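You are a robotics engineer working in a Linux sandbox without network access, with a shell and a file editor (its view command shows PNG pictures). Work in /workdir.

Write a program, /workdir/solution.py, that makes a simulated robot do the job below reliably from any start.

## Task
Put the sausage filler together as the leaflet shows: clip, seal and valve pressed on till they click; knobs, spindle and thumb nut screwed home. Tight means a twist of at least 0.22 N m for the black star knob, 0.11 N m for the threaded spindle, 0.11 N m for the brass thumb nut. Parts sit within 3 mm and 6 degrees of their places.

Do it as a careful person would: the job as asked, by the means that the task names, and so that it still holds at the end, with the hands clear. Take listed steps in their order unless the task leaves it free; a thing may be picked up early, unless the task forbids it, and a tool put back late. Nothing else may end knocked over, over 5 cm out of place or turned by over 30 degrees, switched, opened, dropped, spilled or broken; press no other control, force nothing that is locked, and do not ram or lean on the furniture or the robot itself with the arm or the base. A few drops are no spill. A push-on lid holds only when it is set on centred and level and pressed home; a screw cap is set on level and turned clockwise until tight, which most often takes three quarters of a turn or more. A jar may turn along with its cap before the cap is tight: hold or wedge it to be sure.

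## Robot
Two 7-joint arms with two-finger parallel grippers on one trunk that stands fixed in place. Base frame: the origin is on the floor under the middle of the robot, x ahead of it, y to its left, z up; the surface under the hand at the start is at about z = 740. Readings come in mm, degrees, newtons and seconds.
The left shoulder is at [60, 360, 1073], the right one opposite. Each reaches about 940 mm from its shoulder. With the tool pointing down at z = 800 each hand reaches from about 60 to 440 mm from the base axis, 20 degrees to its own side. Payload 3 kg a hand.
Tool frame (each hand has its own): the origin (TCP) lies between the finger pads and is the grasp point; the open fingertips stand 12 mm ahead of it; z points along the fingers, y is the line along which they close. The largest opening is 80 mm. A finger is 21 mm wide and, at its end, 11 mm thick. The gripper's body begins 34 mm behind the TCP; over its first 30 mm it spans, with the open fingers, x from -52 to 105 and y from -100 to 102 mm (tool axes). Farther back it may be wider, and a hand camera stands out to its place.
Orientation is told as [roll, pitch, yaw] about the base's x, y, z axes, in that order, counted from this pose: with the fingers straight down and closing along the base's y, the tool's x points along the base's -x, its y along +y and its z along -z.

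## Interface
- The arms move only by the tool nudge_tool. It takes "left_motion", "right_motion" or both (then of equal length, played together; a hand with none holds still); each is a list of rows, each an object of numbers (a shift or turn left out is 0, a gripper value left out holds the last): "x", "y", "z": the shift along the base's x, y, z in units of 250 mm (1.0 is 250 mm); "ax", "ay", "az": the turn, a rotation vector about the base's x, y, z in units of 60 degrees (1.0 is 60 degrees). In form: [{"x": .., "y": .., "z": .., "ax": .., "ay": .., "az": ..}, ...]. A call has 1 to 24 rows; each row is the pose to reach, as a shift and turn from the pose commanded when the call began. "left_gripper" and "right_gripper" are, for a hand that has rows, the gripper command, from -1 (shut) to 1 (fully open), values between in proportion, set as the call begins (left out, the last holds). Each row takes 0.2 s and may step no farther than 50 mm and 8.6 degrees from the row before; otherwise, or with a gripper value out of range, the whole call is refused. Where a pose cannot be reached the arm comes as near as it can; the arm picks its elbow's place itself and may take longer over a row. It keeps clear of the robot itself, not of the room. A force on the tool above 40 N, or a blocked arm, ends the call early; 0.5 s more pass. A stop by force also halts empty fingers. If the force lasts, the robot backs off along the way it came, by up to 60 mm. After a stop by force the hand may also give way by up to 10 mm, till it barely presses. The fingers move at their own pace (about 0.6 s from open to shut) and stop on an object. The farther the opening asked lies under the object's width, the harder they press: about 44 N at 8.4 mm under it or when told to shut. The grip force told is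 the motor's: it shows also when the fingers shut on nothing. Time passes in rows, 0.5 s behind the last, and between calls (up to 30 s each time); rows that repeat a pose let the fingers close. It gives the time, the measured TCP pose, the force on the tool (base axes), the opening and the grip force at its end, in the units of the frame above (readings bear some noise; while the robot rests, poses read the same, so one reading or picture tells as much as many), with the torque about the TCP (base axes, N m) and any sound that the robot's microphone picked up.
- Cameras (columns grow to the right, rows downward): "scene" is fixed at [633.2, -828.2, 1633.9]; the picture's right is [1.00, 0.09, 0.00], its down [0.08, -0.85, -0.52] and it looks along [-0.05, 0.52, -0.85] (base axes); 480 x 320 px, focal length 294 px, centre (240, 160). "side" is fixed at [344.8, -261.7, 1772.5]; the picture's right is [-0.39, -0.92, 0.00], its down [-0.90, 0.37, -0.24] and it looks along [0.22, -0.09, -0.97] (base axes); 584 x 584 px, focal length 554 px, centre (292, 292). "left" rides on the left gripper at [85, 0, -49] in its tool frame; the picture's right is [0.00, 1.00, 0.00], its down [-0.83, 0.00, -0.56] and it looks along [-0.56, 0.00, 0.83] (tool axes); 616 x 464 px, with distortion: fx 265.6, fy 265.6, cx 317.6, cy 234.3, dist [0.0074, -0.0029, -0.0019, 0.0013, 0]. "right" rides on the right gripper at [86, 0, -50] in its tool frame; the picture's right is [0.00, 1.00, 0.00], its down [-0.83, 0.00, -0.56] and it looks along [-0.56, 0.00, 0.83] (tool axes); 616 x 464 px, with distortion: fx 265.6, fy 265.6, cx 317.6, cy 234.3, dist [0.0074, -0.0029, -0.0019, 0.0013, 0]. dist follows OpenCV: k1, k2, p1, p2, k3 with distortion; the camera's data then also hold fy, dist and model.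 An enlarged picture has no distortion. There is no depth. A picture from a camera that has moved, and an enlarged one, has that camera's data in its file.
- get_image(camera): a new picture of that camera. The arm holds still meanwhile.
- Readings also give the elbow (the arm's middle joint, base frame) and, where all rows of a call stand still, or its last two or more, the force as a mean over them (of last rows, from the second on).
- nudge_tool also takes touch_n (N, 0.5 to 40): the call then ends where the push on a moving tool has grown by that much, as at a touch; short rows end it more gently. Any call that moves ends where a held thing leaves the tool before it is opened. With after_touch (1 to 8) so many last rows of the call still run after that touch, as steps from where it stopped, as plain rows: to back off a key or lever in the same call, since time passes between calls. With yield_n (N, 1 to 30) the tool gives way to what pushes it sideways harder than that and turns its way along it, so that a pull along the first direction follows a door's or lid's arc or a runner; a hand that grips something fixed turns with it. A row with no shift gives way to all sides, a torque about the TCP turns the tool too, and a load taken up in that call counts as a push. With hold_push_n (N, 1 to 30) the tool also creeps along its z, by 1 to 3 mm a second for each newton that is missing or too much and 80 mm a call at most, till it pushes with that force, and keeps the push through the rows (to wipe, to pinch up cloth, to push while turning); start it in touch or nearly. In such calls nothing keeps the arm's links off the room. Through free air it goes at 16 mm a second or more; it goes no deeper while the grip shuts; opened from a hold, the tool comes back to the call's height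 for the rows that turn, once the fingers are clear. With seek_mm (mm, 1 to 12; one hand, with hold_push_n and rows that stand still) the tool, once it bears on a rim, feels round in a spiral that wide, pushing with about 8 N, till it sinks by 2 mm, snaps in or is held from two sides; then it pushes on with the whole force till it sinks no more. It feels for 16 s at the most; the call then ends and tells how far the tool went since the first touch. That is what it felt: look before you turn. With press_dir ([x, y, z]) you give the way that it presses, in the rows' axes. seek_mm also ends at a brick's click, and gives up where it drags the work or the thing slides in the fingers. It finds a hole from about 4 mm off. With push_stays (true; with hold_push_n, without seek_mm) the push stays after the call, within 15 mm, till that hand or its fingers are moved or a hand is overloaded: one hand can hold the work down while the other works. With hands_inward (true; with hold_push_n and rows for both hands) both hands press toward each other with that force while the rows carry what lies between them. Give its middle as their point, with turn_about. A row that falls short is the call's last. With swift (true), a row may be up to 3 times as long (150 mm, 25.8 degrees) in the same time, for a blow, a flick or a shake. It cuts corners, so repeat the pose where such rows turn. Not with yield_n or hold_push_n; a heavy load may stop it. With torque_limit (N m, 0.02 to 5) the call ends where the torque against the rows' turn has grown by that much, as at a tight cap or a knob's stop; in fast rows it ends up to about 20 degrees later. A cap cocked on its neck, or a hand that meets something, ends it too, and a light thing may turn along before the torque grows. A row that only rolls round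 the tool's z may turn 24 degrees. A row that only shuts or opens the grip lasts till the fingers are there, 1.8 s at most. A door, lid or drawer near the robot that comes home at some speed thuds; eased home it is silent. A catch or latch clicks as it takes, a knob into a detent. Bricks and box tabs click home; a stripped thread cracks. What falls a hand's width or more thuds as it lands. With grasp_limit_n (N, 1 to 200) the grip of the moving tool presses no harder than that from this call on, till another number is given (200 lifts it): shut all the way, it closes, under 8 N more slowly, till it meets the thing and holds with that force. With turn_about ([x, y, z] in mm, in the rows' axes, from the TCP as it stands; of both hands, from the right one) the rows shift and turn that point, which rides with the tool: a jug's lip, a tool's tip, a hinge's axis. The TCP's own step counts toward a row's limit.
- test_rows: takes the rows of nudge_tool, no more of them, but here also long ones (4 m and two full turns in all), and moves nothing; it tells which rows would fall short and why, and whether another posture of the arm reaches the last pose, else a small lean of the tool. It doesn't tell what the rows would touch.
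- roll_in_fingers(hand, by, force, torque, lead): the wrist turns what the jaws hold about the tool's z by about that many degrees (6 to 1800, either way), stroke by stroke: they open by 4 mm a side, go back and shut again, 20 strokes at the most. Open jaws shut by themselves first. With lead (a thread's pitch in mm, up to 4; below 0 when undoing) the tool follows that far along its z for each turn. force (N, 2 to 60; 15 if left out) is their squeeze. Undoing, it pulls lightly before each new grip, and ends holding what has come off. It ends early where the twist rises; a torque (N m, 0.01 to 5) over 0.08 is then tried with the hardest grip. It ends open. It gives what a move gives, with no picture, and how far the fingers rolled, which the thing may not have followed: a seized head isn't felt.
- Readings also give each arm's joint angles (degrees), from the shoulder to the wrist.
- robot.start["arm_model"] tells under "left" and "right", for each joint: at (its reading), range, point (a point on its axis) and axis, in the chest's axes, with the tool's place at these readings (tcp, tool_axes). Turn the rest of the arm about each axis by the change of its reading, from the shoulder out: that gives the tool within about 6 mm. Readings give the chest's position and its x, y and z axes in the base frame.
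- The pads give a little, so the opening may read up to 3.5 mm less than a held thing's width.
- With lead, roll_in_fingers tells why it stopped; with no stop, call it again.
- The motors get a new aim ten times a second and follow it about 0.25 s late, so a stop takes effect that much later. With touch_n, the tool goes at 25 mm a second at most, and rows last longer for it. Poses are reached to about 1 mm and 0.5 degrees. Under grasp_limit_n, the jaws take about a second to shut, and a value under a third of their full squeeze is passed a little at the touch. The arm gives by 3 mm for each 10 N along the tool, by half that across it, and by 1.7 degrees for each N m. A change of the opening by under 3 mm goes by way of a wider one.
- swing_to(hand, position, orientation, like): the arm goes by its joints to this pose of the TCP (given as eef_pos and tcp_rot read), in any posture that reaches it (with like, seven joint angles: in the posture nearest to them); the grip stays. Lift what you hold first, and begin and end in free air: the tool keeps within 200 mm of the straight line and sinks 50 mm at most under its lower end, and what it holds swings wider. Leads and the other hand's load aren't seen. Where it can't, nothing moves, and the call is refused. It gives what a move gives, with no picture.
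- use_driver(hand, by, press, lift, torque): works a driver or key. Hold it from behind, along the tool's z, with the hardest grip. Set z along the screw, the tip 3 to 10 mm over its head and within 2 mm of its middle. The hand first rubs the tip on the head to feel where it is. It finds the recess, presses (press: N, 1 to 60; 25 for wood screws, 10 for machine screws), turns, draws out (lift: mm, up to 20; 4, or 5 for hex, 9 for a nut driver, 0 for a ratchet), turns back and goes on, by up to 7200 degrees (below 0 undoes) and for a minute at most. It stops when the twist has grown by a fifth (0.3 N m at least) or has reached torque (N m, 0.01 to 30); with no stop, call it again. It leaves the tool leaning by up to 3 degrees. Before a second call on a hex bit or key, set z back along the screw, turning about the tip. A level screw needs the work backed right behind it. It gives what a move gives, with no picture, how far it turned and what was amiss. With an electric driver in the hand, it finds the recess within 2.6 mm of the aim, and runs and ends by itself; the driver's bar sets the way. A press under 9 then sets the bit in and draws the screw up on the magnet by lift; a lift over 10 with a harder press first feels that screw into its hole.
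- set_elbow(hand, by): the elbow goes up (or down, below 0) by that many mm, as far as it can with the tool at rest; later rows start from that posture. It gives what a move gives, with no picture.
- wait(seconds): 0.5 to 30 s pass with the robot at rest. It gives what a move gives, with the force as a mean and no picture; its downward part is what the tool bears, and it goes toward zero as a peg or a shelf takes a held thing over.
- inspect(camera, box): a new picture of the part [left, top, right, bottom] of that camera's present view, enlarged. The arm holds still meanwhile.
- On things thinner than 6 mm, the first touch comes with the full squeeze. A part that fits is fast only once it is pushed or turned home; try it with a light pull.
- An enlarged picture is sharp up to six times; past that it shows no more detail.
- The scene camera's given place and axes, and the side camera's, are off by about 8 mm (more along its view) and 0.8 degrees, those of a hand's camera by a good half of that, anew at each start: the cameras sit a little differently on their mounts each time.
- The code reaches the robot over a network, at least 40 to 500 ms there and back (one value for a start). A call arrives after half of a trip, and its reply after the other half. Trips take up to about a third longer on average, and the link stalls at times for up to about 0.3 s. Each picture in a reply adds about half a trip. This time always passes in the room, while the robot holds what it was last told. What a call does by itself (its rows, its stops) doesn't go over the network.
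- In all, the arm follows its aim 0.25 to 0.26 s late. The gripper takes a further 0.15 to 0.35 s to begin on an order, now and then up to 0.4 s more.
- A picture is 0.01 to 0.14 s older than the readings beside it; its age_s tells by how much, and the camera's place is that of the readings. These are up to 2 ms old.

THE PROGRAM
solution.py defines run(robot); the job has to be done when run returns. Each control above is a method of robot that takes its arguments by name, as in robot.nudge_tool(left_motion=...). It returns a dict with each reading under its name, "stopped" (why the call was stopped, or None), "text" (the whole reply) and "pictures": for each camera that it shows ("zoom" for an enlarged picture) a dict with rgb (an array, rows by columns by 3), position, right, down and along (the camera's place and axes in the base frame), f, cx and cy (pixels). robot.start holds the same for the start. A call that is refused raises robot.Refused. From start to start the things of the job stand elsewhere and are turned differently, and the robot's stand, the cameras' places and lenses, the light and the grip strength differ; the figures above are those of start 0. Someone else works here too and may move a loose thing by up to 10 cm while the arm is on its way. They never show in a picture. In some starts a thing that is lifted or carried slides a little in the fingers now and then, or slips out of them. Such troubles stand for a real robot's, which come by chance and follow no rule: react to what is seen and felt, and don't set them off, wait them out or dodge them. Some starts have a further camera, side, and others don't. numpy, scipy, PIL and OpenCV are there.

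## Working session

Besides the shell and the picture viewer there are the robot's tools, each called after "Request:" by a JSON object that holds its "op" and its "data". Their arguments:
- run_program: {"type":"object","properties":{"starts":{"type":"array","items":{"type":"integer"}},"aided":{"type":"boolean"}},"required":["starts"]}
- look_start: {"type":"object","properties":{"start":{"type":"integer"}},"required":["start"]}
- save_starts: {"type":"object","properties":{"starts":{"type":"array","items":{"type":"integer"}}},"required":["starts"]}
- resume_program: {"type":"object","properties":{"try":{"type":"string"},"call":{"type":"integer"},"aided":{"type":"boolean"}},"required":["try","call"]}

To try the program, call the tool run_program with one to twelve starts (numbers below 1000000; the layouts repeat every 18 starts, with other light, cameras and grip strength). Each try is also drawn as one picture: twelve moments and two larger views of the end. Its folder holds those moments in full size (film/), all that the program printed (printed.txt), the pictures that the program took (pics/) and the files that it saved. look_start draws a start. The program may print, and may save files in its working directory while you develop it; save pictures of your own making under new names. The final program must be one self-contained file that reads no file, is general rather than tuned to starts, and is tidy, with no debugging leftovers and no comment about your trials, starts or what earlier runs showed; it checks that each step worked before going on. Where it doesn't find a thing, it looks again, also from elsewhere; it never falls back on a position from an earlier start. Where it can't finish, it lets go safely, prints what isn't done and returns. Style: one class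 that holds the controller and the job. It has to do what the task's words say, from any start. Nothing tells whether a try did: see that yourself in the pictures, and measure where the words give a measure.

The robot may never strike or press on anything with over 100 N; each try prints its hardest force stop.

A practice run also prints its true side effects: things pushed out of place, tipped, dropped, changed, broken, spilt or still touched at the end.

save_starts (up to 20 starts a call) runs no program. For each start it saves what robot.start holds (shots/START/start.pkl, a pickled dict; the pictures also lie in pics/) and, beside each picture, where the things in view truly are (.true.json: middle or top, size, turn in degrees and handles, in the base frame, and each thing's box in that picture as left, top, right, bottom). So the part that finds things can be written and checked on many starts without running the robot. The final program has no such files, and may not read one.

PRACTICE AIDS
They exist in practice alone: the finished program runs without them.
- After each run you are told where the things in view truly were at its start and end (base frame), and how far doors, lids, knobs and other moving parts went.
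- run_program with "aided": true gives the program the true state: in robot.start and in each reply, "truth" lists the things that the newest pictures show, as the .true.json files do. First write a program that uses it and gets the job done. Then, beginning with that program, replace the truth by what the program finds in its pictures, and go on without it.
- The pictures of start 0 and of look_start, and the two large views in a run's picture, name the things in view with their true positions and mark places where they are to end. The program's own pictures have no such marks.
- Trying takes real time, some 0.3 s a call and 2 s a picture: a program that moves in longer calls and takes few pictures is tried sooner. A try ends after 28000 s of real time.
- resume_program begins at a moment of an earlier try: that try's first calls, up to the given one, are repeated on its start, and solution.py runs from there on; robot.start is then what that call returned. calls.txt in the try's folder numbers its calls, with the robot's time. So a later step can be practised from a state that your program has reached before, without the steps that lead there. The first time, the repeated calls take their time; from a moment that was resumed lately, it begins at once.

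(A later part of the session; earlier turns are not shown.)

```bash
cd /workdir && cat src/d_vision.py src/e_finding.py
```

```text
# --------------------------------------------------------------------------------------------- vision
# A body is a pair of a shape and its pose.  A view is a picture with its camera and the gripper's bodies.

def camera_pose(picture):
    T = shift(*picture["position"])
    T[:3, :3] = Rotation.from_matrix(np.c_[picture["right"], picture["down"], picture["along"]]).as_matrix()
    return T


def make_view(picture, camera, gripper):
    rgb = np.asarray(picture["rgb"], np.uint8)
    return Record(rgb=rgb, f=picture["f"], centre=np.array([picture["cx"], picture["cy"]], float),
                  size=np.array(rgb.shape[1::-1]), pose=camera, gripper=gripper,
                  gain=115 / max(40, float(np.percentile(rgb[::4, ::4], 60))), cache={})


def seen_from(view, camera):
    return Record(**{**vars(view), "pose": camera})


def to_pixels(view, seen):
    return seen[..., :2] / seen[..., 2:].clip(1e-3) * view.f + view.centre


def project(view, points):
    return to_pixels(view, apply(inv(view.pose), points))


def pixels_per_mm(view, point):
    return view.f / max(apply(inv(view.pose), point)[2], 20)


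def smoothed(view, blur):
    if blur not in view.cache:
        view.cache[blur] = cv2.GaussianBlur(view.rgb.astype(np.float32) * view.gain, (0, 0), blur)
    return view.cache[blur]


def sample(image, pixels, border=cv2.BORDER_REPLICATE):
    pixels = (pixels - 0.5).astype(np.float32)
    return cv2.remap(image, pixels[..., 0], pixels[..., 1], cv2.INTER_LINEAR, borderMode=border)


def front_faces(view, shape, T):
    """A body's vertices as the camera sees them, and which of its faces look toward it."""
    M = inv(view.pose) @ T
    return apply(M, shape.vertices), shape.normals @ (-M[:3, 3] @ M[:3, :3]) > shape.levels


def silhouette(view, bodies, grow=0):
    mask = np.zeros(view.rgb.shape[:2], np.uint8)
    for shape, T in bodies:
        seen, front = front_faces(view, shape, T)
        faces = shape.faces[front & (seen[shape.faces, 2].min(1) > 2)]
        for corners in (to_pixels(view, seen[faces]).clip(-9000, 9000) - 0.5).round().astype(np.int32):
            cv2.fillConvexPoly(mask, corners, 1)
    return cv2.dilate(mask, disc(grow)) > 0


def disc(radius):
    return cv2.getStructuringElement(cv2.MORPH_ELLIPSE, (2 * int(radius) + 1,) * 2)


def hidden(view, points, bodies):
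    """Which points, given in the camera's frame, lie behind one of the bodies."""
    pixels, covered = to_pixels(view, points), np.zeros(len(points), bool)
    if not len(points):
        return covered
    for shape, T in bodies:
        seen, front = front_faces(view, shape, T)
        faces = shape.faces[front & (seen[shape.faces, 2].min(1) > 2)]
        corners = to_pixels(view, seen)[faces]
        low, high = corners.min(1), corners.max(1)
        near = (high > pixels.min(0)).all(1) & (low < pixels.max(0)).all(1)
        faces, corners, low, high = faces[near], corners[near], low[near], high[near]
        u, v = pixels[:, :1], pixels[:, 1:]
        i, k = np.nonzero((u > low[:, 0]) & (u < high[:, 0]) & (v > low[:, 1]) & (v < high[:, 1]))
        spokes = corners[k] - pixels[i, None]
        a, b = spokes[:, [1, 2, 0]], spokes[:, [2, 0, 1]]
        shares = a[..., 0] * b[..., 1] - a[..., 1] * b[..., 0]
        shares /= shares.sum(1, keepdims=True) + 1e-9
        nearer = (shares / seen[faces[k], 2]).sum(1) * (points[i, 2] - 0.5) > 1
        covered[i[(shares.min(1) > 0) & nearer]] = True
    return covered


def outline(view, bodies, others=(), step=5.0):
    """Points on the bodies' visible edges, their normals in the picture, and which are on a contour."""
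    ends, contours = [], []
    for shape, T in bodies:
        seen, front = front_faces(view, shape, T)
        left, right = front[shape.sides].T
        drawn = ((left != right) | (shape.sharp & left)) & (seen[shape.edges, 2].min(1) > 10)
        ends.append(seen[shape.edges[drawn]])
        contours.append((left != right)[drawn])
    ends, contours = np.concatenate(ends), np.concatenate(contours)
    along = np.diff(to_pixels(view, ends), axis=1)[:, 0]
    lengths = norm(along, axis=1).clip(1e-6)
    run = np.cumsum(lengths.clip(max=1500))
    marks = np.arange(step / 2, run[-1] if len(run) else 0, step)
    k = np.searchsorted(run, marks)
    share = ((run[k] - marks) / lengths[k].clip(max=1500))[:, None]
    points = ends[k, 0] * share + ends[k, 1] * (1 - share)
    pixels = to_pixels(view, points)
    shown = (pixels > 4).all(1) & (pixels < view.size - 4).all(1)
    shown[shown] = ~hidden(view, points[shown], [*bodies, *others, *view.gripper])
    k = k[shown]
    return apply(view.pose, points[shown]), along[k, ::-1] * (1, -1) / lengths[k, None], contours[k]


def nearest_edges(view, pixels, normals, reach):
    """How far along each normal the likeliest edge of the picture lies, and how strong it is."""
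    steps = np.arange(-reach - 2, reach + 2.1)
    image = smoothed(view, 1.5 if reach > 8 else 1.0 if view.f > 400 else 0.6)
    profile = sample(image, pixels[:, None] + normals[:, None] * steps[:, None])
    slope = norm(profile[:, 2:] - profile[:, :-2], axis=2) / 2
    before, here, after = slope[:, :-2], slope[:, 1:-1], slope[:, 2:]
    peak = (here >= before) & (here > after)
    at = np.arange(len(pixels)), (np.sqrt(here) * peak * np.exp(-0.7 * (steps[2:-2] / reach) ** 2)).argmax(1)
    fine = 0.5 * (before[at] - after[at]) / np.minimum(before[at] - 2 * here[at] + after[at], -1e-6)
    return steps[2:-2][at[1]] + fine * peak[at], here[at] * peak[at]


def fit(views, bodies, frame, slack, reaches, others=(), camera_slack=(1e-4,) * 6):
    """Moves the bodies as one until their edges lie on those of the pictures.

    slack tells how far they are likely to be off, along and about the axes of frame.  Each of the reaches
    is one round that looks for edges within that many mm.  Gives the motion, the camera's correction, the
    share of the contour that each view bears out, on average, and how many of its points were in sight.
    """
    stiffness = 1 / np.r_[np.maximum(slack, 1e-4), camera_slack, [0.25] * 3 * len(views)] ** 2
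    x = np.zeros(len(stiffness))
    for reach in reaches:
        motion = frame @ pose(x[:3], x[3:6]) @ inv(frame)
        moved = [(shape, motion @ T) for shape, T in bodies]
        pivot = (motion @ frame)[:3, 3]
        system, pull, found = np.diag(stiffness), -stiffness * x, []
        for i, given in enumerate(views):
            own = np.arange(12 + 3 * i, 15 + 3 * i)
            view = seen_from(given, given.pose @ pose(x[6:9] + x[own], x[9:12]))
            points, normals, contour = outline(view, moved, others, 5.0 if view.f > 400 else 3.0)
            if len(points) < 5:
                continue
            seen = apply(inv(view.pose), points)
            scale = view.f / np.median(seen[:, 2])
            window = int(np.clip(reach * scale, 2, 40))
            offsets, strength = nearest_edges(view, to_pixels(view, seen), normals, window)
            a = np.c_[normals, -(normals * seen[:, :2]).sum(1) / seen[:, 2]] * view.f / seen[:, 2:]
            b = a @ view.pose[:3, :3].T
            rates = np.c_[b @ frame[:3, :3], np.radians(np.cross(points - pivot, b)) @ frame[:3, :3],
                          -a, -np.radians(np.cross(seen, a)), -a]
            weights = np.minimum(strength / 8, 1) ** 2 / (1 + (offsets / max(window / 3, 0.8)) ** 2) ** 2
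            weights *= np.where(contour, 1, 0.4) / max(1.5, 0.6 * scale) ** 2
            used = np.r_[:12, own]
            system[np.ix_(used, used)] += rates.T @ (rates * weights[:, None])
            pull[used] += rates.T @ (weights * offsets)
            found.append(((abs(offsets) < max(1.2, 0.7 * scale)) & (strength > 2.5))[contour])
        x += np.linalg.solve(system, pull)
    says = [min(len(hits), 40) for hits in found]
    quality = sum(say * hits.mean() for say, hits in zip(says, found) if say) / max(sum(says), 12)
    return Record(motion=frame @ pose(x[:3], x[3:6]) @ inv(frame), camera=pose(x[6:9], x[9:12]),
                  quality=quality, count=sum(map(len, found)))


def edge_maps(view, tolerance):
    """For eight directions, how clearly the picture has an edge across it within tolerance pixels."""
    key = "edges", tolerance
    if key not in view.cache:
        image = smoothed(view, 1.2 if view.f > 400 else 0.7)
        across, down = (cv2.Sobel(image, cv2.CV_32F, *order, scale=1 / 8) for order in ((1, 0), (0, 1)))
        xx, xy, yy = ((p * q).sum(2) for p, q in ((across, across), (across, down), (down, down)))
        slopes = [np.sqrt(abs(xx * c * c + 2 * xy * c * s + yy * s * s))
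                  for c, s in zip(np.cos(np.arange(8) * np.pi / 8), np.sin(np.arange(8) * np.pi / 8))]
        clear = [(slopes[k] - 1.5 * slopes[k - 4]).clip(0) for k in range(8)]
        view.cache[key] = np.stack([cv2.dilate((255 * c / (c + 6)).astype(np.uint8), disc(tolerance)) for c in clear])
    return view.cache[key]


def search(views, shape, poses, shifts, tolerance, others=()):
    """The pose, out of all poses with all shifts, whose edges the pictures bear out best, and its score."""
    best, best_score = poses[0], -np.inf
    for T in poses:
        scores = np.zeros(len(shifts))
        middle = apply(T, shape.cloud.mean(0))
        for view in views:
            scale = pixels_per_mm(view, middle)
            step = max(2.5, 3 * scale)
            points, normals, contour = outline(view, [(shape, T)], others, step)
            way = np.round(np.arctan2(normals[:, 1], normals[:, 0]) * 8 / np.pi).astype(int) % 8
            pixels = project(view, points) + (project(view, middle + shifts) - project(view, middle))[:, None]
            u, v = np.moveaxis(pixels.clip(0, view.size - 1).astype(int), -1, 0)
            clear = edge_maps(view, int(np.clip(round(tolerance * scale), 1, 9)))[way, v, u]
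            scores += (clear / 255 - 0.33) @ np.where(contour, 1, 0.5) * step / scale
        if scores.max() > best_score:
            best, best_score = shift(*shifts[scores.argmax()]) @ T, scores.max()
    return best, best_score


def refit(views, shape, expected, poses, shifts, frame, slack, others, lead=0.12):
    """Fits a shape where it is expected, unless one of the poses with a shift fits better by that lead."""
    def fitted(T):
        found = fit(views, [(shape, T)], frame, slack, (4, 3, 2, 1.2, 1, 1), others)
        return Record(pose=found.motion @ T, quality=found.quality)

    near = fitted(expected)
    if near.quality > 1 - 1.7 * lead:
        return near
    far = fitted(search(views, shape, poses, shifts, 1.5, others)[0])
    return far if far.quality > near.quality + lead else near


# ------------------------------------------------------------------------------- finding on the table
# A colour is a range of log(red / green), log(blue / green) and log(brightness), each less the table's.

COLOURS = dict(table=((-0.06, -0.06, -0.2), (0.06, 0.06, 0.2)), grey=((-0.07, -0.07, -0.5), (0.07, 0.07, 0.2)),
               white=((-0.1, -0.12, 0.2), (0.12, 0.1, 9)), black=((-0.1, -0.1, -9), (0.12, 0.12, -0.2)),
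               green=((-2, -0.4, -9), (-0.15, 0.05, 9)), red=((0.55, -0.28, -9), (3, 0.2, 9)),
               orange=((0.26, -1, -9), (1.2, -0.17, 9)), brass=((-0.05, -3, -9), (0.42, -0.5, 9)),
               wood=((0.1, -0.46, -9), (0.32, -0.17, 9)), meat=((0.16, -0.16, -9), (0.55, 0.1, 9)),
               blue=((-2, 0.25, -9), (0, 3, 9)))
CELL = 2.5
XS, YS = np.arange(150, 1150, CELL), np.arange(-1000, 520, CELL)


def table_tones(view):
    """The picture in the terms of COLOURS; the table is what has the commonest hue."""
    if "tones" not in view.cache:
        r, g, b = cv2.split(np.log(cv2.GaussianBlur(view.rgb.astype(np.float32), (0, 0), 0.7) + 8))
        tones = np.dstack([r - g, b - g, (r + g + b) / 3])
        view.cache["clear"] = ~silhouette(view, view.gripper, 4)
        small, clear = tones[2::4, 2::4], view.cache["clear"][2::4, 2::4]
        counts, reds, blues = np.histogram2d(*small[clear][:, :2].T, bins=np.arange(-0.3, 0.3, 0.01))
        i, j = np.unravel_index(cv2.GaussianBlur(counts, (0, 0), 1.5).argmax(), counts.shape)
        plain = clear & (norm(small[..., :2] - (reds[i] + 0.005, blues[j] + 0.005), axis=2) < 0.045)
        level = np.ones_like(small) * np.median(small[plain], axis=0)
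        for band in (0.25, 0.2, 0.15, 0.15):
            weight = (clear & (abs(small - level) < (0.04, 0.04, band)).all(2))[..., None].astype(np.float32)
            sums = cv2.GaussianBlur(np.dstack([small * weight, weight]), (0, 0), 7)
            level = (sums[..., :3] + 0.02 * level) / (sums[..., 3:] + 0.02)
        view.cache["tones"] = tones - cv2.resize(level, tuple(view.size))
    return view.cache["tones"]


def colour_map(views, colour, height):
    """For each cell of a level plane, the share of the views that see this colour there, and their number."""
    hits, seen = np.zeros((2, len(XS), len(YS)), np.float32)
    for view in views:
        shown = cv2.inRange(table_tones(view), *COLOURS[colour]) > 0
        layers = np.dstack([shown & view.cache["clear"], view.cache["clear"]]).astype(np.float32)
        M = inv(view.pose) @ shift(XS[0], YS[0], height)
        lens = np.c_[np.eye(3)[:, :2] * view.f, [*(view.centre - 0.5), 1]]
        flat = cv2.warpPerspective(layers, lens @ (M[:3, [1, 0, 3]] * (CELL, CELL, 1)), (len(YS), len(XS)),
                                   flags=cv2.INTER_LINEAR | cv2.WARP_INVERSE_MAP)
        hits += flat[..., 0]
        seen += flat[..., 1]
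    return hits / seen.clip(1), seen


def footprint(shape, T, size, origin):
    """The cells that a body covers, on a grid of that size whose first cell lies at origin."""
    mask = np.zeros(size, np.uint8)
    cells = (apply(T, shape.vertices)[:, :2] - origin) / CELL
    for corners in cells[shape.faces][..., ::-1].round().astype(np.int32):
        cv2.fillConvexPoly(mask, corners, 1)
    return mask


def ground_of(bodies):
    """The map's cells that the bodies cover."""
    size = len(XS), len(YS)
    return np.max([np.zeros(size, np.uint8)] + [footprint(*body, size, (XS[0], YS[0])) for body in bodies], axis=0)


def sightings(views, patches, table, allowed, count):
    """The likeliest placings of coloured bodies on the table, as seen from above, with their scores."""
    clouds = [apply(T, shape.cloud) for _, shape, T in patches]
    maps = [colour_map(views, colour, table + min(0.85 * z.max(), np.percentile(z, 30) + 25))[0]
            for (colour, _, _), z in zip(patches, (cloud[:, 2] for cloud in clouds))]
    around = 0.5 * colour_map(views, "grey", table)[0] - 0.7 * maps[0]
    half = int(norm(np.vstack(clouds)[:, :2], axis=1).max() / CELL) + 8
    best, yaws = np.full(around.shape, -9, np.float32), np.zeros(around.shape)
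    for yaw in range(0, 360, 10) if np.ptp(np.ptp(clouds[0][:, :2], axis=0)) > 5 else [0]:
        masks = [footprint(shape, spin(yaw) @ T, (2 * half + 1,) * 2, -half * CELL) for _, shape, T in patches]
        ring = cv2.dilate(np.max(masks, 0), disc(6)) - cv2.dilate(np.max(masks, 0), disc(1))
        score = np.mean([cv2.filter2D(own, -1, mask / mask.sum()) for own, mask in zip(maps, masks)], 0)
        score += cv2.filter2D(around, -1, ring / ring.sum())
        yaws[score > best] = yaw
        best = np.maximum(best, score)
    best[~allowed] = -9
    found = []
    for _ in range(count):
        i, j = np.unravel_index(best.argmax(), best.shape)
        found.append((float(best[i, j]), shift(XS[i], YS[j], table) @ spin(yaws[i, j])))
        cv2.circle(best, (int(j), int(i)), max(12, half - 8), -9, -1)
    return found


def table_top(views, table):
    """The cells of the table's top, whose front edge is straight."""
    share, _ = colour_map(views, "table", table)
    sure = cv2.morphologyEx((share > 0.7).astype(np.uint8), cv2.MORPH_OPEN, disc(3))
    _, labels, stats, _ = cv2.connectedComponentsWithStats(sure)
    largest = (labels == 1 + stats[1:, cv2.CC_STAT_AREA].argmax()).astype(np.uint8)
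    columns = np.nonzero(largest.any(0))[0]
    front = largest.argmax(0)[columns]
    slope = np.median((front[80:] - front[:-80]) / (columns[80:] - columns[:-80]))
    largest[np.arange(len(XS))[:, None] < slope * np.arange(len(YS)) + np.median(front - slope * columns)] = 0
    return cv2.fillConvexPoly(np.zeros_like(sure), cv2.convexHull(cv2.findNonZero(largest)), 1) > 0


def strangers(views, bodies, table, top):
    """Points on top of whatever else is on the table.  Wide things are taken to rise like the leaflet."""
    for view in views:
        table_tones(view)
    masked = [Record(**{**vars(view), "cache": {"tones": view.cache["tones"],
                                                "clear": view.cache["clear"] & ~silhouette(view, bodies, 8)}})
              for view in views]
    share, seen = colour_map(masked, "table", table)
    taken = cv2.morphologyEx((top & (seen > 0.9) & (share < 0.4)).astype(np.uint8), cv2.MORPH_OPEN, disc(1))
    wide = cv2.morphologyEx(cv2.morphologyEx(taken, cv2.MORPH_CLOSE, disc(4)), cv2.MORPH_OPEN, disc(8))
    taken[cv2.dilate(ground_of(bodies), disc(14)) > 0] = 0
    depth = np.cumsum(wide, axis=0, dtype=int)
    depth -= np.maximum.accumulate(depth * (wide == 0), axis=0)
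    i, j = np.nonzero((taken | wide)[::3, ::3])
    return np.c_[XS[3 * i], YS[3 * j], table + np.minimum(30 + 1.4 * CELL * depth[3 * i, 3 * j], 280)]


def cells_of(points):
    """The map's cells under the points, ready to index it."""
    cells = ((np.asarray(points)[..., :2] - (XS[0], YS[0])) / CELL).round().astype(int)
    return tuple(np.moveaxis(cells.clip(0, (len(XS) - 1, len(YS) - 1)), -1, 0))


def about(point, angle):
    """The turn about the upright through a point."""
    return shift(*point) @ spin(angle) @ shift(*-np.asarray(point))


def in_sight(views, point):
    """The views that show a point, nearest first."""
    def shows(view):
        seen = apply(inv(view.pose), [point])
        return (abs(to_pixels(view, seen) - view.size / 2) < view.size / 2 - 8).all() and seen[0, 2] > 20 \
            and not hidden(view, seen, view.gripper)[0]
    return sorted(filter(shows, views), key=lambda view: norm(view.pose[:3, 3] - point))


def locate(views, shape, guess, reach, swing, others=()):
    """Fits a shape that rests on something level, within reach mm and swing degrees of the guess."""
    points = apply(guess, shape.cloud)
    views = in_sight(views, points.mean(0))[:4]
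    if not views:
        return Record(pose=guess, quality=0.0)
    step = max(1.0, reach / 8)
    angles = span(-swing, swing, np.degrees(5 * max(step, 1.5) / np.ptp(points[:, :2], axis=0).max()))
    shifts = lattice(span(-reach, reach, step), span(-reach, reach, step), [0])
    T, _ = search(views, shape, [about(points.mean(0), a) @ guess for a in angles], shifts, step, others)
    found = fit(views, [(shape, T)], shift(*T[:3, 3]), (4, 4, 0, 0, 0, min(swing, 8)),
                (3 * step, 2 * step, 2, 1.5, 1, 1), others)
    return Record(pose=found.motion @ T, quality=found.quality)


def locate_fallen(views, name, place, others):
    """Fits a part that lies near a place in whatever posture; it is given the benefit of standing upright."""
    spec, found = PARTS[name], []
    for rest in postures(spec.shape, spec.repeat <= 90 or name == "piston"):
        swing = 180 if 5 < tilt_of(rest) < 175 else spec.repeat / 2
        located = locate(views, spec.shape, shift(*place) @ rest, 24, swing, others)
        found.append((located.quality + 0.08 * (tilt_of(rest) < 5), located.pose))
    T = max(found, key=lambda pair: pair[0])[1]
    slack = (2, 2, 1, 3, 3, 3) if tilt_of(T) > 5 else (2, 2, 0, 0, 0, 3)
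    found = fit(views, [(spec.shape, T)], shift(*apply(T, spec.shape.cloud.mean(0))), slack, (3, 2, 1.2, 1), others)
    return Record(pose=found.motion @ T, quality=found.quality)


def clusters(points, radius, count):
    """The middles of the densest heaps of points, as seen from above."""
    middles, points = [], points[:, :2]
    while len(points) and len(middles) < count:
        near = norm(points[:, None] - points, axis=2) < radius
        middles.append(points[near[near.sum(1).argmax()]].mean(0))
        points = points[norm(points - middles[-1], axis=1) > 1.3 * radius]
    return middles


def align_camera(views, shape, guess):
    """The camera's correction and the pose of a thing that stands on the table, from views all round it."""
    middle, rates, shifts, yaws = apply(guess, (0, 0, 20)), [np.eye(5) / 15], [np.zeros(5)], []
    for view in views:
        seen = locate([view], shape, guess, 30, 5).pose
        ray = middle - view.pose[:3, 3]
        rates.append(np.c_[np.eye(2), np.c_[-np.eye(2), ray[:2] / ray[2]] @ view.pose[:3, :3]] / 2)
        shifts.append((seen - guess)[:2, 3] / 2)
        yaws.append(yaw_of(seen @ inv(guess)))
    rates, shifts, weights = np.vstack(rates), np.concatenate(shifts), 1
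    for _ in range(6):
        x = np.linalg.lstsq((rates.T * weights).T, shifts * weights, rcond=None)[0]
        weights = 1 / np.sqrt(1 + (rates @ x - shifts) ** 2)
    T, camera = shift(*x[:2]) @ guess @ spin(np.median(yaws)), shift(*x[2:])
    for reaches in ((10, 8, 6, 5, 4), (4, 3, 2, 1.5, 1.5)):
        moved = [seen_from(view, view.pose @ camera) for view in views]
        found = fit(moved, [(shape, T)], T, (8, 8, 0, 0, 0, 3), reaches, (), (4, 4, 8, 0.5, 0.5, 0.5))
        T, camera = found.motion @ T, camera @ found.camera
    return Record(pose=T, camera=camera, quality=found.quality)
```

```bash
cd /workdir && cat src/f_planning.py src/g_job.py
```

```text
# ------------------------------------------------------------------------------------ reach and room
# The hand is a set of rounded boxes in the tool's frame, mirrored in y and endless toward the wrist.
# Each is given as: x from, x to, y from, y to, z of its front, rounding.

HAND = np.array([(-32, 32, -102, 102, -33, 0), (0, 0, 52, 52, -80, 57), (-53, 0, -17, 17, -44, 0),
                 (72, 108, -17, 17, -48, 0), (25, 75, -17, 17, -67, 0)], float)
FINGERS = np.array([(-10.5, 10.5, 0, 12, 12, 0), (-11, 11, 0, 17, -5, 0), (-12, 12, 0, 29, -17, 0)], float)


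def tool_pose(place, yaw, lean=0):
    return shift(*place) @ spin(yaw) @ pitch(lean) @ DOWN


def raised(T, height):
    return shift(z=height) @ T


def lean_of(tool):
    return tilt_of(tool @ DOWN)


def wrist_of(arm, tool):
    """Where the tool's axis meets the arm, and where the forearm begins."""
    axis = tool[:3, 2]
    flange = tool[:3, 3] - 207 * axis
    out = flange - arm.shoulder
    out -= axis * (out @ axis)
    return flange, flange - 88 * out / norm(out)


def azimuth(arm, tool):
    return bearing(wrist_of(arm, tool)[0] - arm.shoulder)


def twist(arm, tool):
    """How far the last joint is wound from the middle of its range."""
    return wrap(yaw_of(tool @ DOWN) - azimuth(arm, tool) - 45 * arm.side)


def strain(arm, tool):
    """Nothing for a pose that the arm takes with ease, and infinite for one beyond it."""
    stretch = norm(wrist_of(arm, tool)[1] - arm.shoulder)
    spare = min((714 - stretch) / 25, (stretch - 205) / 40, (154 - abs(twist(arm, tool))) / 30)
    return np.inf if spare < 0 else 4 * max(0, 1 - spare)


def within_reach(arm, tool):
    """The pose, drawn toward the shoulder or pushed from it as far as the arm needs."""
    for _ in range(3):
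        out = wrist_of(arm, tool)[1] - arm.shoulder
        tool = shift(*out[:2] / norm(out[:2]) * (np.clip(norm(out), 235, 708) - norm(out))) @ tool
    return tool


def route(start, end, step, turn=None):
    """Poses along a straight line; turn is the change of heading, by default the shorter way round."""
    headings = [yaw_of(T @ DOWN) for T in (start, end)]
    leans = [turn_of(spin(-heading) @ T @ DOWN) for heading, T in zip(headings, (start, end))]
    turn = wrap(headings[1] - headings[0]) if turn is None else turn
    count = int(max(gap(start, end) / step, (abs(turn) + norm(leans[1] - leans[0])) / 8)) + 1
    return [shift(*start[:3, 3] + share * (end - start)[:3, 3]) @ spin(headings[0] + share * turn)
            @ pose(turn=leans[0] + share * (leans[1] - leans[0])) @ DOWN for share in np.arange(1, count + 1) / count]


def crossing(arm, start, end, step):
    """A route that keeps within reach and does not wind the last joint past its ends."""
    turn = twist(arm, end) - twist(arm, start) + wrap(azimuth(arm, end) - azimuth(arm, start))
    return [within_reach(arm, T) for T in route(start, end, step, turn)]


def hand_boxes(opening, load=None):
    """The boxes of the fingers, of a load given by its points in the tool's frame, and of the body."""
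    boxes = [FINGERS + np.array([0, 0, 1, 1, 0, 0]) * opening / 2]
    if load is not None:
        side = abs(load[:, 1]).max()
        boxes.append([(load[:, 0].min(), load[:, 0].max(), -side, side, load[:, 2].max(), 0)])
    return np.vstack([*boxes, HAND])


def distances(tool, boxes, points):
    """From each point to each box; below zero inside."""
    x, y, z = apply(inv(tool), points).T[..., None]
    x0, x1, y0, y1, front, rounding = boxes.T
    excess = np.array([np.maximum(x0 - x, x - x1), np.maximum(y0 - abs(y), abs(y) - y1), z - front])
    return np.sqrt((excess.clip(0) ** 2).sum(0)) + excess.max(0).clip(max=0) - rounding


def clearance(arm, tool, boxes, points):
    """The least distances of the points from the fingers or their load, and from the rest of the arm."""
    flange, wrist = wrist_of(arm, tool)
    forearm = (arm.shoulder - wrist) / norm(arm.shoulder - wrist) + 0.45 * UP
    links = np.array([flange + 40 * tool[:3, 2], wrist, wrist + 80 * forearm, wrist + 160 * forearm])
    high = points[points[:, 2] > links[:, 2].min() - 130]
    near = points[(abs(points - tool[:3, 3] + 40 * tool[:3, 2]) < (190, 190, 230)).all(1)]
    least = distances(tool, boxes, near).min(0, initial=60)
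    body = min(least[-len(HAND):].min(), norm(high[:, None] - links, axis=2).min(initial=130) - 70)
    return least[:-len(HAND)].min(), body


def headroom(tool, table):
    """How far the fingertips and the hand's body stay above the table."""
    x0, x1, _, y1, front, rounding = hand_boxes(40).T
    up = tool[2, :3]
    lowest = tool[2, 3] + np.minimum(x0 * up[0], x1 * up[0]) - y1 * abs(up[1]) + front * up[2] - rounding - table
    return lowest[0], lowest[-len(HAND):].min()


def burden(arm, tools, boxes, points, table, margins):
    """How awkward it is to take each of the poses in turn; infinite if the margins can't be kept."""
    cost = max(strain(arm, tool) for tool in tools)
    if np.isinf(cost) or (np.array(headroom(tools[0], table)) < (1.4, 8)).any():
        return np.inf
    spare = np.min([clearance(arm, tool, boxes, points) for tool in tools], axis=0) - margins
    return cost + (np.array([12, 24]) / (spare + 3)).sum() if spare.min() >= 0 else np.inf


def hover(T, grip, distance):
    """The tool's pose that far before it takes a part that is at T."""
    return T @ grip.pose @ shift(z=-distance) if grip.turning else raised(T @ grip.pose, distance)


def turning_grips(name, T, table):
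    """The grips by which a fallen part can be turned about a level line between the fingers."""
    place, found = PARTS[name].waist, []
    level = [a for a in place.turns if abs((T @ spin(a) @ place.frame)[2, 1]) < 0.14]
    for grip in grips(place.frame, level, place.width, min(place.width + 20, 80), place.leans, turning=True):
        tool = T @ grip.pose
        lift = max(0, 2 - headroom(tool, table)[0])
        if lean_of(tool) < 68 and lift < 10:
            found.append(Record(**{**vars(grip), "pose": inv(T) @ raised(tool, lift), "seats": False}))
    return found


def tipping(shape, grip, heading):
    """Poses in which a held shape can be left on the table, each with the tilt at which it comes to rest."""
    poses = [rested(shape, tool_pose((0, 0, 0), heading, lean) @ inv(grip)) for lean in range(-150, 151, 3)]
    heights = np.pad([apply(T, shape.cloud.mean(0))[2] for T in poses], 1, constant_values=np.inf)
    ends = np.arange(len(poses)) + np.argmin([heights[:-2], heights[1:-1], heights[2:]], axis=0) - 1
    for _ in range(7):
        ends = ends[ends]
    return [(poses[k], tilt_of(poses[ends[k]])) for k in range(32, 69)
            if ends[k - 2] == ends[k + 2] and (np.array(headroom(poses[k] @ grip, 0)) > (1.5, 8.5)).all()]


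def plate_distance(base, points):
    """How far the points are from the base's plate, seen from above."""
    flat = apply(inv(base), points)[:, :2]
    return norm((abs(flat - (0, 5.5)) - (100, 56.5)).clip(0), axis=1)


def pivoting(base, side, angle, step):
    """The base's poses as the post on that side swings round the feet of the other end."""
    feet = base @ shift(-85 * side, 5.5)
    return [feet @ spin(a) @ inv(feet) @ base for a in np.sign(angle) * span(0, abs(angle), step)]


def in_sweep(path, points):
    """Whether the base's plate comes too close to the points as it goes along the path."""
    near = points[norm(points[:, :2] - path[0][:2, 3], axis=1) < 300]
    if not len(near):
        return False
    least = [plate_distance(base, near).min() for base in path]
    return min(least[1:]) < min(14, least[0] - 2)


# ------------------------------------------------------------------------------------------------ job

READING_NOISE = 0.5 * np.eye(3)  # the covariance of a reading of the tool's place


class FillerJob:
    """The controller and the job.  A step that goes wrong raises RuntimeError and is tried anew."""

    def __init__(self, robot):
        self.robot, self.now = robot, dict(robot.start)
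        chest = shift(*self.now["chest position"])
        chest[:3, :3] = np.transpose(self.now["chest axes"])
        self.arms = {}
        for hand, side in (("left", -1), ("right", 1)):
            picture = self.now["pictures"][hand]
            arm = self.arm = self.arms[hand] = Record(
                hand=hand, side=side, shoulder=apply(chest, self.now["arm_model"][hand]["point"][0]),
                f=picture["f"], centre=np.array([picture["cx"], picture["cy"]]),
                size=np.array(np.shape(picture["rgb"])[1::-1]), doubt=READING_NOISE, calibrated=False)
            arm.tool = self.reading
            arm.mount = inv(arm.tool) @ camera_pose(picture)
            arm.mount[:3, 3] = CAMERA
        self.table = 740.0                      # as the task tells, unless it is felt elsewhere
        self.top = None                         # the map's cells that are on the table
        self.strangers = np.zeros((0, 3))       # points on things that are not the job's
        self.at = {}                            # where the job's things are, apart from the one in the hand
        self.holder = {}                        # what each part sits in or on, if not the table
        self.held = None                        # the part in the hand, and the tool's pose in its frame
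        self.lost = set()                       # parts that must be looked for before the work goes on
        self.reserved = np.zeros((0, 3))        # points of the room that the filler is going to need
        self.watching = False                   # whether the left hand is out to look on from the side
        self.clicked = False
        self.done = []

    # ------------------------------------------------------------------------------------------ moving

    @property
    def reading(self):
        T = shift(*self.now[self.arm.hand + "_eef_pos"])
        T[:3, :3] = Rotation.from_euler("xyz", self.now[self.arm.hand + "_tcp_rot"], degrees=True).as_matrix()
        return T @ DOWN

    @property
    def tool(self):
        return self.arm.tool

    @property
    def width(self):
        return self.now[self.arm.hand + "_width"]

    @property
    def force(self):
        return np.array(self.now[self.arm.hand + "_contact_force"])

    @contextmanager
    def acting(self, hand):
        """Lets that hand act for a while; the other holds still with whatever it has."""
        arm, held = self.arm, self.held
        self.arm, self.held = self.arms[hand], None
        try:
            yield
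        finally:
            self.arm, self.held = arm, held

    def call(self, control, **arguments):
        try:
            reply = getattr(self.robot, control)(**arguments)
        except self.robot.Refused as refusal:
            raise RuntimeError(f"{control} was refused: {refusal}") from None
        self.now.update(reply)
        self.clicked |= "snap" in reply["text"] or "heard: click" in reply["text"]
        return reply

    def track(self, aim, doubt):
        """Weighs the noisy reading of the tool's pose against where it was sent, with that covariance added."""
        miss, turn, doubt = (self.reading - aim)[:3, 3], turn_of(self.reading @ inv(aim)), self.arm.doubt + doubt
        if miss @ inv(doubt + READING_NOISE) @ miss > 21:
            doubt = doubt + 25 * np.eye(3)
        gain = doubt @ inv(doubt + READING_NOISE)
        tool = pose(turn=turn * (1 if norm(turn) > 0.75 else np.trace(gain) / 3)) @ aim
        tool[:3, 3] = aim[:3, 3] + gain @ miss
        self.arm.tool, self.arm.doubt = tool, doubt - gain @ doubt

    def rows(self, poses):
        back, rows, last = inv(self.tool), [], np.zeros(3)
        for T in poses:
            turn = turn_of(T @ back)
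            last = turn * (1 - 360 / norm(turn)) if norm(turn - last) > 200 else turn
            numbers = np.r_[(T - self.tool)[:3, 3] / 250, last / 60]
            rows.append(dict(zip(("x", "y", "z", "ax", "ay", "az"), map(float, numbers))))
        return {self.arm.hand + "_motion": rows}

    def follow(self, poses, opening=None, **options):
        """Plays the poses in one call, and tells whether a touch or a twist ended it."""
        if opening is not None:
            options[self.arm.hand + "_gripper"] = float(np.clip(opening / 40 - 1, -1, 1))
        reading, force, way = self.reading, self.force, (poses[-1] - self.tool)[:3, 3]
        stopped = self.call("nudge_tool", **self.rows(poses), **options)["stopped"] or ""
        surprise = (self.reading - reading)[:3, 3] - (0 if stopped else way)
        if norm(surprise) < 0.25 and angle_between(self.reading, reading) < 1:
            self.arm.tool = self.reading @ inv(reading) @ self.tool  # the noise is the same: nothing new is told
        else:
            slips = (0.14, norm(way) / 200, angle_between(poses[-1], self.tool) / 150,
                     0.3 * max(0, norm(self.force - force) - 2.5))
            self.track(poses[-1], np.sum(np.square(slips)) * np.eye(3) + bool(stopped) * np.outer(way, way))
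        if self.held and ("left the tool" in stopped or self.width < 0.4 * self.held.width):
            name, self.at[self.held.name], self.held = self.held.name, self.load, None
            self.lost.add(name)
            raise RuntimeError(f"the {name} slipped out of the fingers")
        if "limit" in stopped or "blocked" in stopped:
            raise RuntimeError("the hand met something")
        return bool(stopped)

    def move(self, target, step=20, far=False, **options):
        for _ in range(6):
            path = crossing(self.arm, self.tool, target, step) if far else route(self.tool, target, step)
            stopped = self.follow(path[:24], **options)
            if stopped or len(path) <= 24:
                break
        return stopped

    def settle(self, target):
        """Goes to a pose, and again until the readings agree with it."""
        for _ in range(4):
            if gap(self.tool, target) < 0.35 and angle_between(self.tool, target) < 0.25:
                break
            self.move(target, step=8)
        if gap(self.tool, target) > 4.5 or angle_between(self.tool, target) > 2:
            raise RuntimeError("the arm falls short")

    def set_jaws(self, opening, **options):
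        self.follow([self.tool] * 2, opening, **options)
        for _ in range(4):
            if abs(self.width - opening) < 2 or (not opening and self.now[self.arm.hand + "_finger_force"] > 8):
                break
            self.follow([self.tool])

    def rise(self, height):
        self.move(raised(self.tool, height), step=12)

    def travel(self, target, opening=None, glance=False):
        """Goes up, across and down, high enough for the hand and its load to pass over everything."""
        start, boxes, points = self.tool, self.boxes(), self.points()
        height = max(start[2, 3], target[2, 3], self.table + (0 if self.held else 195))
        for height in np.arange(height, height + 300, 15):
            ends = [within_reach(self.arm, raised(T, height - T[2, 3])) for T in (start, target)]
< truncated lines 314-469 >
...APES["knob"], LOOK_ALIKE))
        return ours.pose if ours.quality > max(0.45, theirs.quality) else None

    def examine(self, name, place):
        """Looks from three sides at a part that may have fallen near a place, and tells whether it is there."""
        size, views = norm(np.ptp(PARTS[name].shape.cloud, axis=0)), []
        place = np.array([*place[:2], self.table + 20 * (plate_distance(self.at["base"], [(*place[:2], 0)])[0] == 0)])
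        for winding in (-115, -25, 65):
            self.travel(self.viewpoint(place, 170 + size / 2, 60, winding), 80)
            views.append(self.look(place + size / 4 * UP, size + 60))
        found = locate_fallen(views, name, place, self.occluders([name]))
        if found.quality > 0.6:
            self.at[name] = found.pose
        return found.quality > 0.6

    def find_fallen(self, name, views):
        """Looks closer at whatever in the wide views is new or has the colour of a part that was lost."""
        spec, others = PARTS[name], [other for other in self.at if other != name]
        radius = norm(np.ptp(spec.shape.cloud, axis=0)) / 2.5
        new = strangers(views, self.bodies(others), self.table, self.top)
        new = new[norm(new[:, None, :2] - self.strangers[:, :2], axis=2).min(1, initial=99) > 20]
        free = self.top & (ground_of(self.bodies(set(others) - {"base"})) == 0)
        patches = [(colour, shape, spec.rest) for colour, shape in spec.colours]
        places = [T[:2, 3] for score, T in sightings(views, patches, self.table, free, 2) if score > 0.45]
        places = sorted(places + clusters(new, radius, 3), key=lambda place: norm(place - self.at[name][:2, 3]))
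        return any(self.examine(name, place) for place in places)

    def search_table(self, name, near=None):
        """Looks for a thing round where it was, then all over the table from two sides."""
        tours = [([(x, y) for y in (-700, -480, -260, -40, 180)], 420, winding)
                 for x, winding in ((480, -100), (700, -60))]
        if near is not None:
            tours.insert(0, ([near[:2] + offset for offset in ((-50, -90), (-50, 90), (40, 0))], 330, -100))
        for tour in tours:
            views = self.overview(*tour)
            found = self.find(name, views)
            if near is not None and PARTS[name].waist:
                found = found and self.examine(name, self.cloud(name).mean(0)) or self.find_fallen(name, views)
            if found:
                return
        raise RuntimeError(f"the {name} is not to be seen")

    def calibrate(self, name):
        """Finds how the camera sits on the hand, and where a thing is, from views all round that thing."""
        middle, mount, views = apply(self.at[name], (0, 0, 60)), self.arm.mount, []
        for winding, lean, elevation in ((-125, 0, 62), (-45, 0, 62), (45, 25, 75), (130, 25, 85), (130, -10, 55)):
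            self.travel(self.viewpoint(middle, 270, elevation, winding * self.arm.side, lean), 80)
            views.append(self.look(middle, 230))
        for attempt in range(4):
            found = align_camera(views, self.whole(self.family(name)), self.at[name])
            self.displace(name, found.pose @ inv(self.at[name]))
            mount, views = mount @ found.camera, [seen_from(view, view.pose @ found.camera) for view in views]
            if attempt and found.quality > 0.6:
                self.arm.mount, self.arm.calibrated = mount, True
                return
        self.lost.add(name)
        raise RuntimeError(f"the views of the {name} do not agree")

    def feel_table(self):
        """Checks the table's height with a light touch of the fingertips where it is bare."""
        place = self.free_spots(35, self.at["base"][:3, 3] - (200, 200, 0))[0]
        tool = tool_pose(place, bearing(place - self.arm.shoulder))
        self.travel(raised(tool, 60), 40)
        self.move(raised(tool, 24), step=5, touch_n=6)
        touched = self.move(raised(tool, 2), step=1, touch_n=3)
        height = self.tool[2, 3] - 12
        self.rise(40)
        if touched and 2.2 < abs(height - self.table) < 12:
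            for name in self.at:
                self.at[name] = raised(self.at[name], height - self.table)
            self.table = height

    def survey(self):
        """Finds the table, the job's things and whatever else stands there."""
        self.at, self.holder, self.lost = {}, {}, set()
        views, mount = self.overview([(590, y) for y in (-640, -440, -240, -40, 160)]), self.arm.mount
        self.top = table_top(views, self.table)
        if not self.find("base", views):
            self.search_table("base")
        self.strangers = strangers(views, self.bodies(["base"]), self.table, self.top)
        self.feel_table()
        self.calibrate("base")
        views = [seen_from(view, view.pose @ inv(mount) @ self.arm.mount) for view in views]
        self.top = table_top(views, self.table)
        self.at["block"] = np.eye(4)
        for name, seat in IN_BLOCK.items():
            self.at[name], self.holder[name] = seat, "block"
        for name in ("block", "barrel", "piston", "seal", "bridge", "nozzle", "crank", "clip", "nut",
                     "knob 1", "knob 2"):
            if not self.find(name, views):
                self.search_table(name)
        self.strangers = strangers(views, self.bodies(self.at), self.table, self.top)

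    def glance(self):
        """Checks that the things in sight are still where they were, and looks closer at those in doubt."""
        def missing(name, view):
            family = self.family(name)
            found = fit([view], self.bodies(family), self.at[name], (2, 2, 0, 0, 0, 1), (4, 3, 2),
                        self.occluders(family))
            return found.count > 20 and found.quality < 0.33

        view = self.look()
        for name in [n for n in self.at if n not in self.holder]:
            if (in_sight([view], self.cloud(name).mean(0)) and gap(self.at[name], view.pose) < 450
                    and missing(name, view) and missing(name, self.look_at(name, self.at[name]))):
                self.lost.add(name)
        if self.lost:
            raise RuntimeError("not in sight where it was: " + ", ".join(self.lost))

    def measure(self, name, reach=8, closely=False):
        """Takes the pose of a standing part from close by.  The turn of a marked part is taken only closely."""
        spec, T = PARTS[name], self.at[name]
        views = [self.look_at(name, T)] + ([self.look(apply(T, spec.mark), 55)] if closely else [])
        swing = 15 if closely else 12 if tilt_of(T) > 10 or spec.repeat and spec.mark is None else 0
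        found = locate(views, spec.shape, T, reach, swing, self.occluders([name]))
        if found.quality < 0.42:
            self.lost.add("block" if self.holder.get(name) == "block" else name)
            raise RuntimeError(f"the {name} is not where it was")
        seated = closely and name in self.holder
        self.displace(name, about(T[:3, 3], yaw_of(found.pose @ inv(T))) if seated else found.pose @ inv(T))

    def study(self, name):
        """Measures a part from the side on which the mark that tells its turn is best seen."""
        middle, mark = self.cloud(name).mean(0), apply(self.at[name], PARTS[name].mark)
        views = [self.viewpoint((middle + mark) / 2, 200, 62, winding) for winding in range(-130, 131, 26)]
        self.travel(min(views, key=lambda T: norm(((T @ self.arm.mount)[:3, 3] - mark) * (1, 1, 0.5))
                        + angle_between(T, self.tool) / 30), 80)
        self.measure(name, closely=True)

    # ---------------------------------------------------------------------------- measuring for a fit

    def post_observer(self, name, T):
        """Sets the left hand where its camera has the best side view of a part at T and of its seat."""
        shape, seat, others = PARTS[name].shape, self.seat_of(name), self.bodies(n for n in self.at if n != name)
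        point, gripper = apply((T + seat) / 2, shape.cloud.mean(0)), self.gripper("right")
        joints = [self.tool[:3, 3], *wrist_of(self.arm, self.tool), self.now["right_elbow"], self.arm.shoulder]
        right = np.vstack([np.linspace(a, b, 4) for a, b in zip(joints, joints[1:])])

        def merit(tool):
            arm, distance = self.arm, norm((tool @ self.arm.mount)[:3, 3] - point)
            view = Record(f=arm.f, centre=arm.centre, size=arm.size, pose=tool @ arm.mount, gripper=gripper)
            sight = sum(outline(view, [(shape, U)], others, 2 * arm.f / distance)[2].sum() for U in (T, seat))
            left = np.vstack([tool[:3, 3], np.linspace(wrist_of(arm, tool)[0], arm.shoulder + 150 * UP, 5)])
            apart = norm(left[:, None] - right, axis=2).min()
            return (np.log(sight + 1) - distance / 1000 - 0.6 * (tool[2, 3] - point[2]) / distance
                    - strain(arm, tool) / 20 - max(0, 290 - apart) / 100)

        with self.acting("left"):
            tools = [max((self.viewpoint(point, distance, elevation, winding, elevation - 50)
                          for distance in (320, 400) for elevation in (17, 27)), key=merit)
                     for winding in range(-45, 121, 15)]
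            for tool in sorted(tools, key=merit, reverse=True):
                if self.reaches([raised(tool, 60), tool]):
                    self.watching = True
                    self.travel(tool, 80)
                    return

    def dismiss_observer(self):
        if self.watching:
            with self.acting("left"):
                self.park()
            self.watching = False

    def observe(self, name, T):
        """Side views of a part at T by the left hand's camera, which is lined up with the filler; maybe none."""
        if not self.watching:
            self.post_observer(name, T)
        if not self.watching:
            return []
        filler = [other for other in self.family("base") if other != name]
        base, others = self.at["base"], self.occluders(filler)
        with self.acting("left"):
            views = [self.look_at(name, T), self.look(apply(base, (0, 0, 95)), 280)]
        camera, left = views[0].pose, self.arms["left"]
        poses = [shift(*depth * camera[:3, 2]) @ base for depth in (-14, -7, 0, 7, 14)]
        shifts = lattice(span(-13, 13, 1.3), span(-13, 13, 1.3), [0]) @ camera[:3, :3].T
        camera = base @ inv(search(views[1:], self.whole(filler), poses, shifts, 1.3, others)[0]) @ camera
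        for reaches in ((4, 3, 2), (2, 1.2, 1)):
            found = fit([seen_from(view, camera) for view in views], self.bodies(filler), base, (0,) * 6, reaches,
                        others, (3, 3, 6, 0.3, 0.3, 0.3))
            camera = camera @ found.camera
        if found.quality > 0.55 and not left.calibrated:
            left.mount = left.mount @ shift(*(inv(left.tool @ left.mount) @ camera)[:3, 3] / 2)
        return [seen_from(view, camera) for view in views if found.quality > 0.4]

    def check_filler(self, views, skip=None):
        """Takes the filler's pose anew from these views."""
        filler = [name for name in self.family("base") if name != skip]
        found = fit(views, self.bodies(filler), self.at["base"], (1.5, 1.5, 0, 0, 0, 0.6), (5, 3, 2, 1.2, 1),
                    self.occluders(filler))
        if found.quality < 0.33:
            self.lost.add("base")
            raise RuntimeError("the filler is not where it was")
        self.displace("base", found.motion)

    def check_posts(self):
        """Takes the filler's pose from the tips of its posts, with the bridge held where it hides neither."""
        start, base = self.tool, self.at["base"]
        self.settle(within_reach(self.arm, shift(*45 * base[:3, 1] + 75 * UP) @ start))
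        views = [self.look(apply(base, (side * POST, 0, 140)), 55) for side in SIDES]
        found = fit(views, self.bodies(["base"]), base, (1, 2, 0, 0, 0, 2), (4, 3, 2, 1.2, 1), self.occluders(["base"]))
        self.settle(start)
        if found.quality > 0.4:
            self.displace("base", found.motion)

    def check_load(self, views):
        """Measures how the part sits in the fingers.  One view alone tells only a large slide."""
        spec, tool, load = PARTS[self.held.name], self.tool, self.load
        turns, lead = (span(-18, 18, 6), 0.06) if self.held.name == "barrel" else ([0], 0.12)
        poses = [tool @ pitch(a) @ inv(tool) @ load @ spin(b) for a in span(-36, 36, 4.5) for b in turns]
        shifts = lattice(span(-12, 12, 1.5), [0], span(-6, 15, 1.5)) @ tool[:3, :3].T
        slack = (3, 0.8, 3, 0.7, 4, 2.5) if len(views) > 1 else (1.5, 0.5, 0.15, 0.5, 1.5, 1)
        found = refit(views, spec.shape, load, poses, shifts, tool, slack, self.bodies(self.at), lead)
        if found.quality > 0.4:
            self.held.grip = inv(found.pose) @ tool

    def gauge(self):
        """Measures the part in the hand against the filler, from the hand itself and from the side."""
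        name, parent = self.held.name, PARTS[self.held.name].parent
        own = [self.look_at(name, self.load), self.look(self.seat_of(name)[:3, 3], 220)]
        self.check_filler(own)
        if name == "bridge":
            self.check_posts()
        side = self.observe(name, self.load)
        if parent != "base":
            family = self.family(parent)
            found = fit(own + side, self.bodies(family), self.at[parent], (0.6, 0.6, 0, 0, 0, 3), (2, 1.2, 1),
                        self.occluders(family))
            self.displace(parent, found.motion)
        self.check_load(own[:1] + side[:1])

    def inspect_seat(self, name, least=0.4):
        """Measures a part that is in or above its seat, and gives how far along its way in it is from home."""
        spec = PARTS[name]
        own = [self.look_at(name, self.at[name]), self.look(self.cloud(name).mean(0), 240)]
        self.check_filler(own, name)
        views, others = own[:1] + self.observe(name, self.at[name])[:1], self.occluders([name])
        seat, expected, sag = self.seat_of(name), self.at[name] @ pitch(spec.sags[0]), max(spec.sags)
        swing = spec.repeat / 2 if spec.thread else 12 if spec.repeat == 360 else 0
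        start = seat @ spin(yaw_of(inv(seat) @ expected))
        poses = [start @ shift(z=z) @ spin(a) @ pitch(b)
                 for z, a, b in lattice(range(0, spec.entry + 6, 6), span(-swing, swing, 6), spec.sags)]
        slack = (0.7, 0.7, 2.5, 0.3 + sag / 3, 0.5 + sag / 2, 5 if spec.repeat else 0)
        shifts = np.outer(span(-3, 3, 1.5), seat[:3, 2])
        found = refit(views, spec.shape, expected, poses, shifts, expected, slack, others)
        if found.quality < least:
            self.lost.add(name)
            raise RuntimeError(f"the {name} is not to be seen in its place")
        seen = inv(seat) @ found.pose
        place = seen[:3, 3] * (not spec.thread, not spec.thread, seen[2, 3] > 1.5)
        self.at[name] = seat @ shift(*place) @ spin(yaw_of(seen))
        return seen[2, 3]
```

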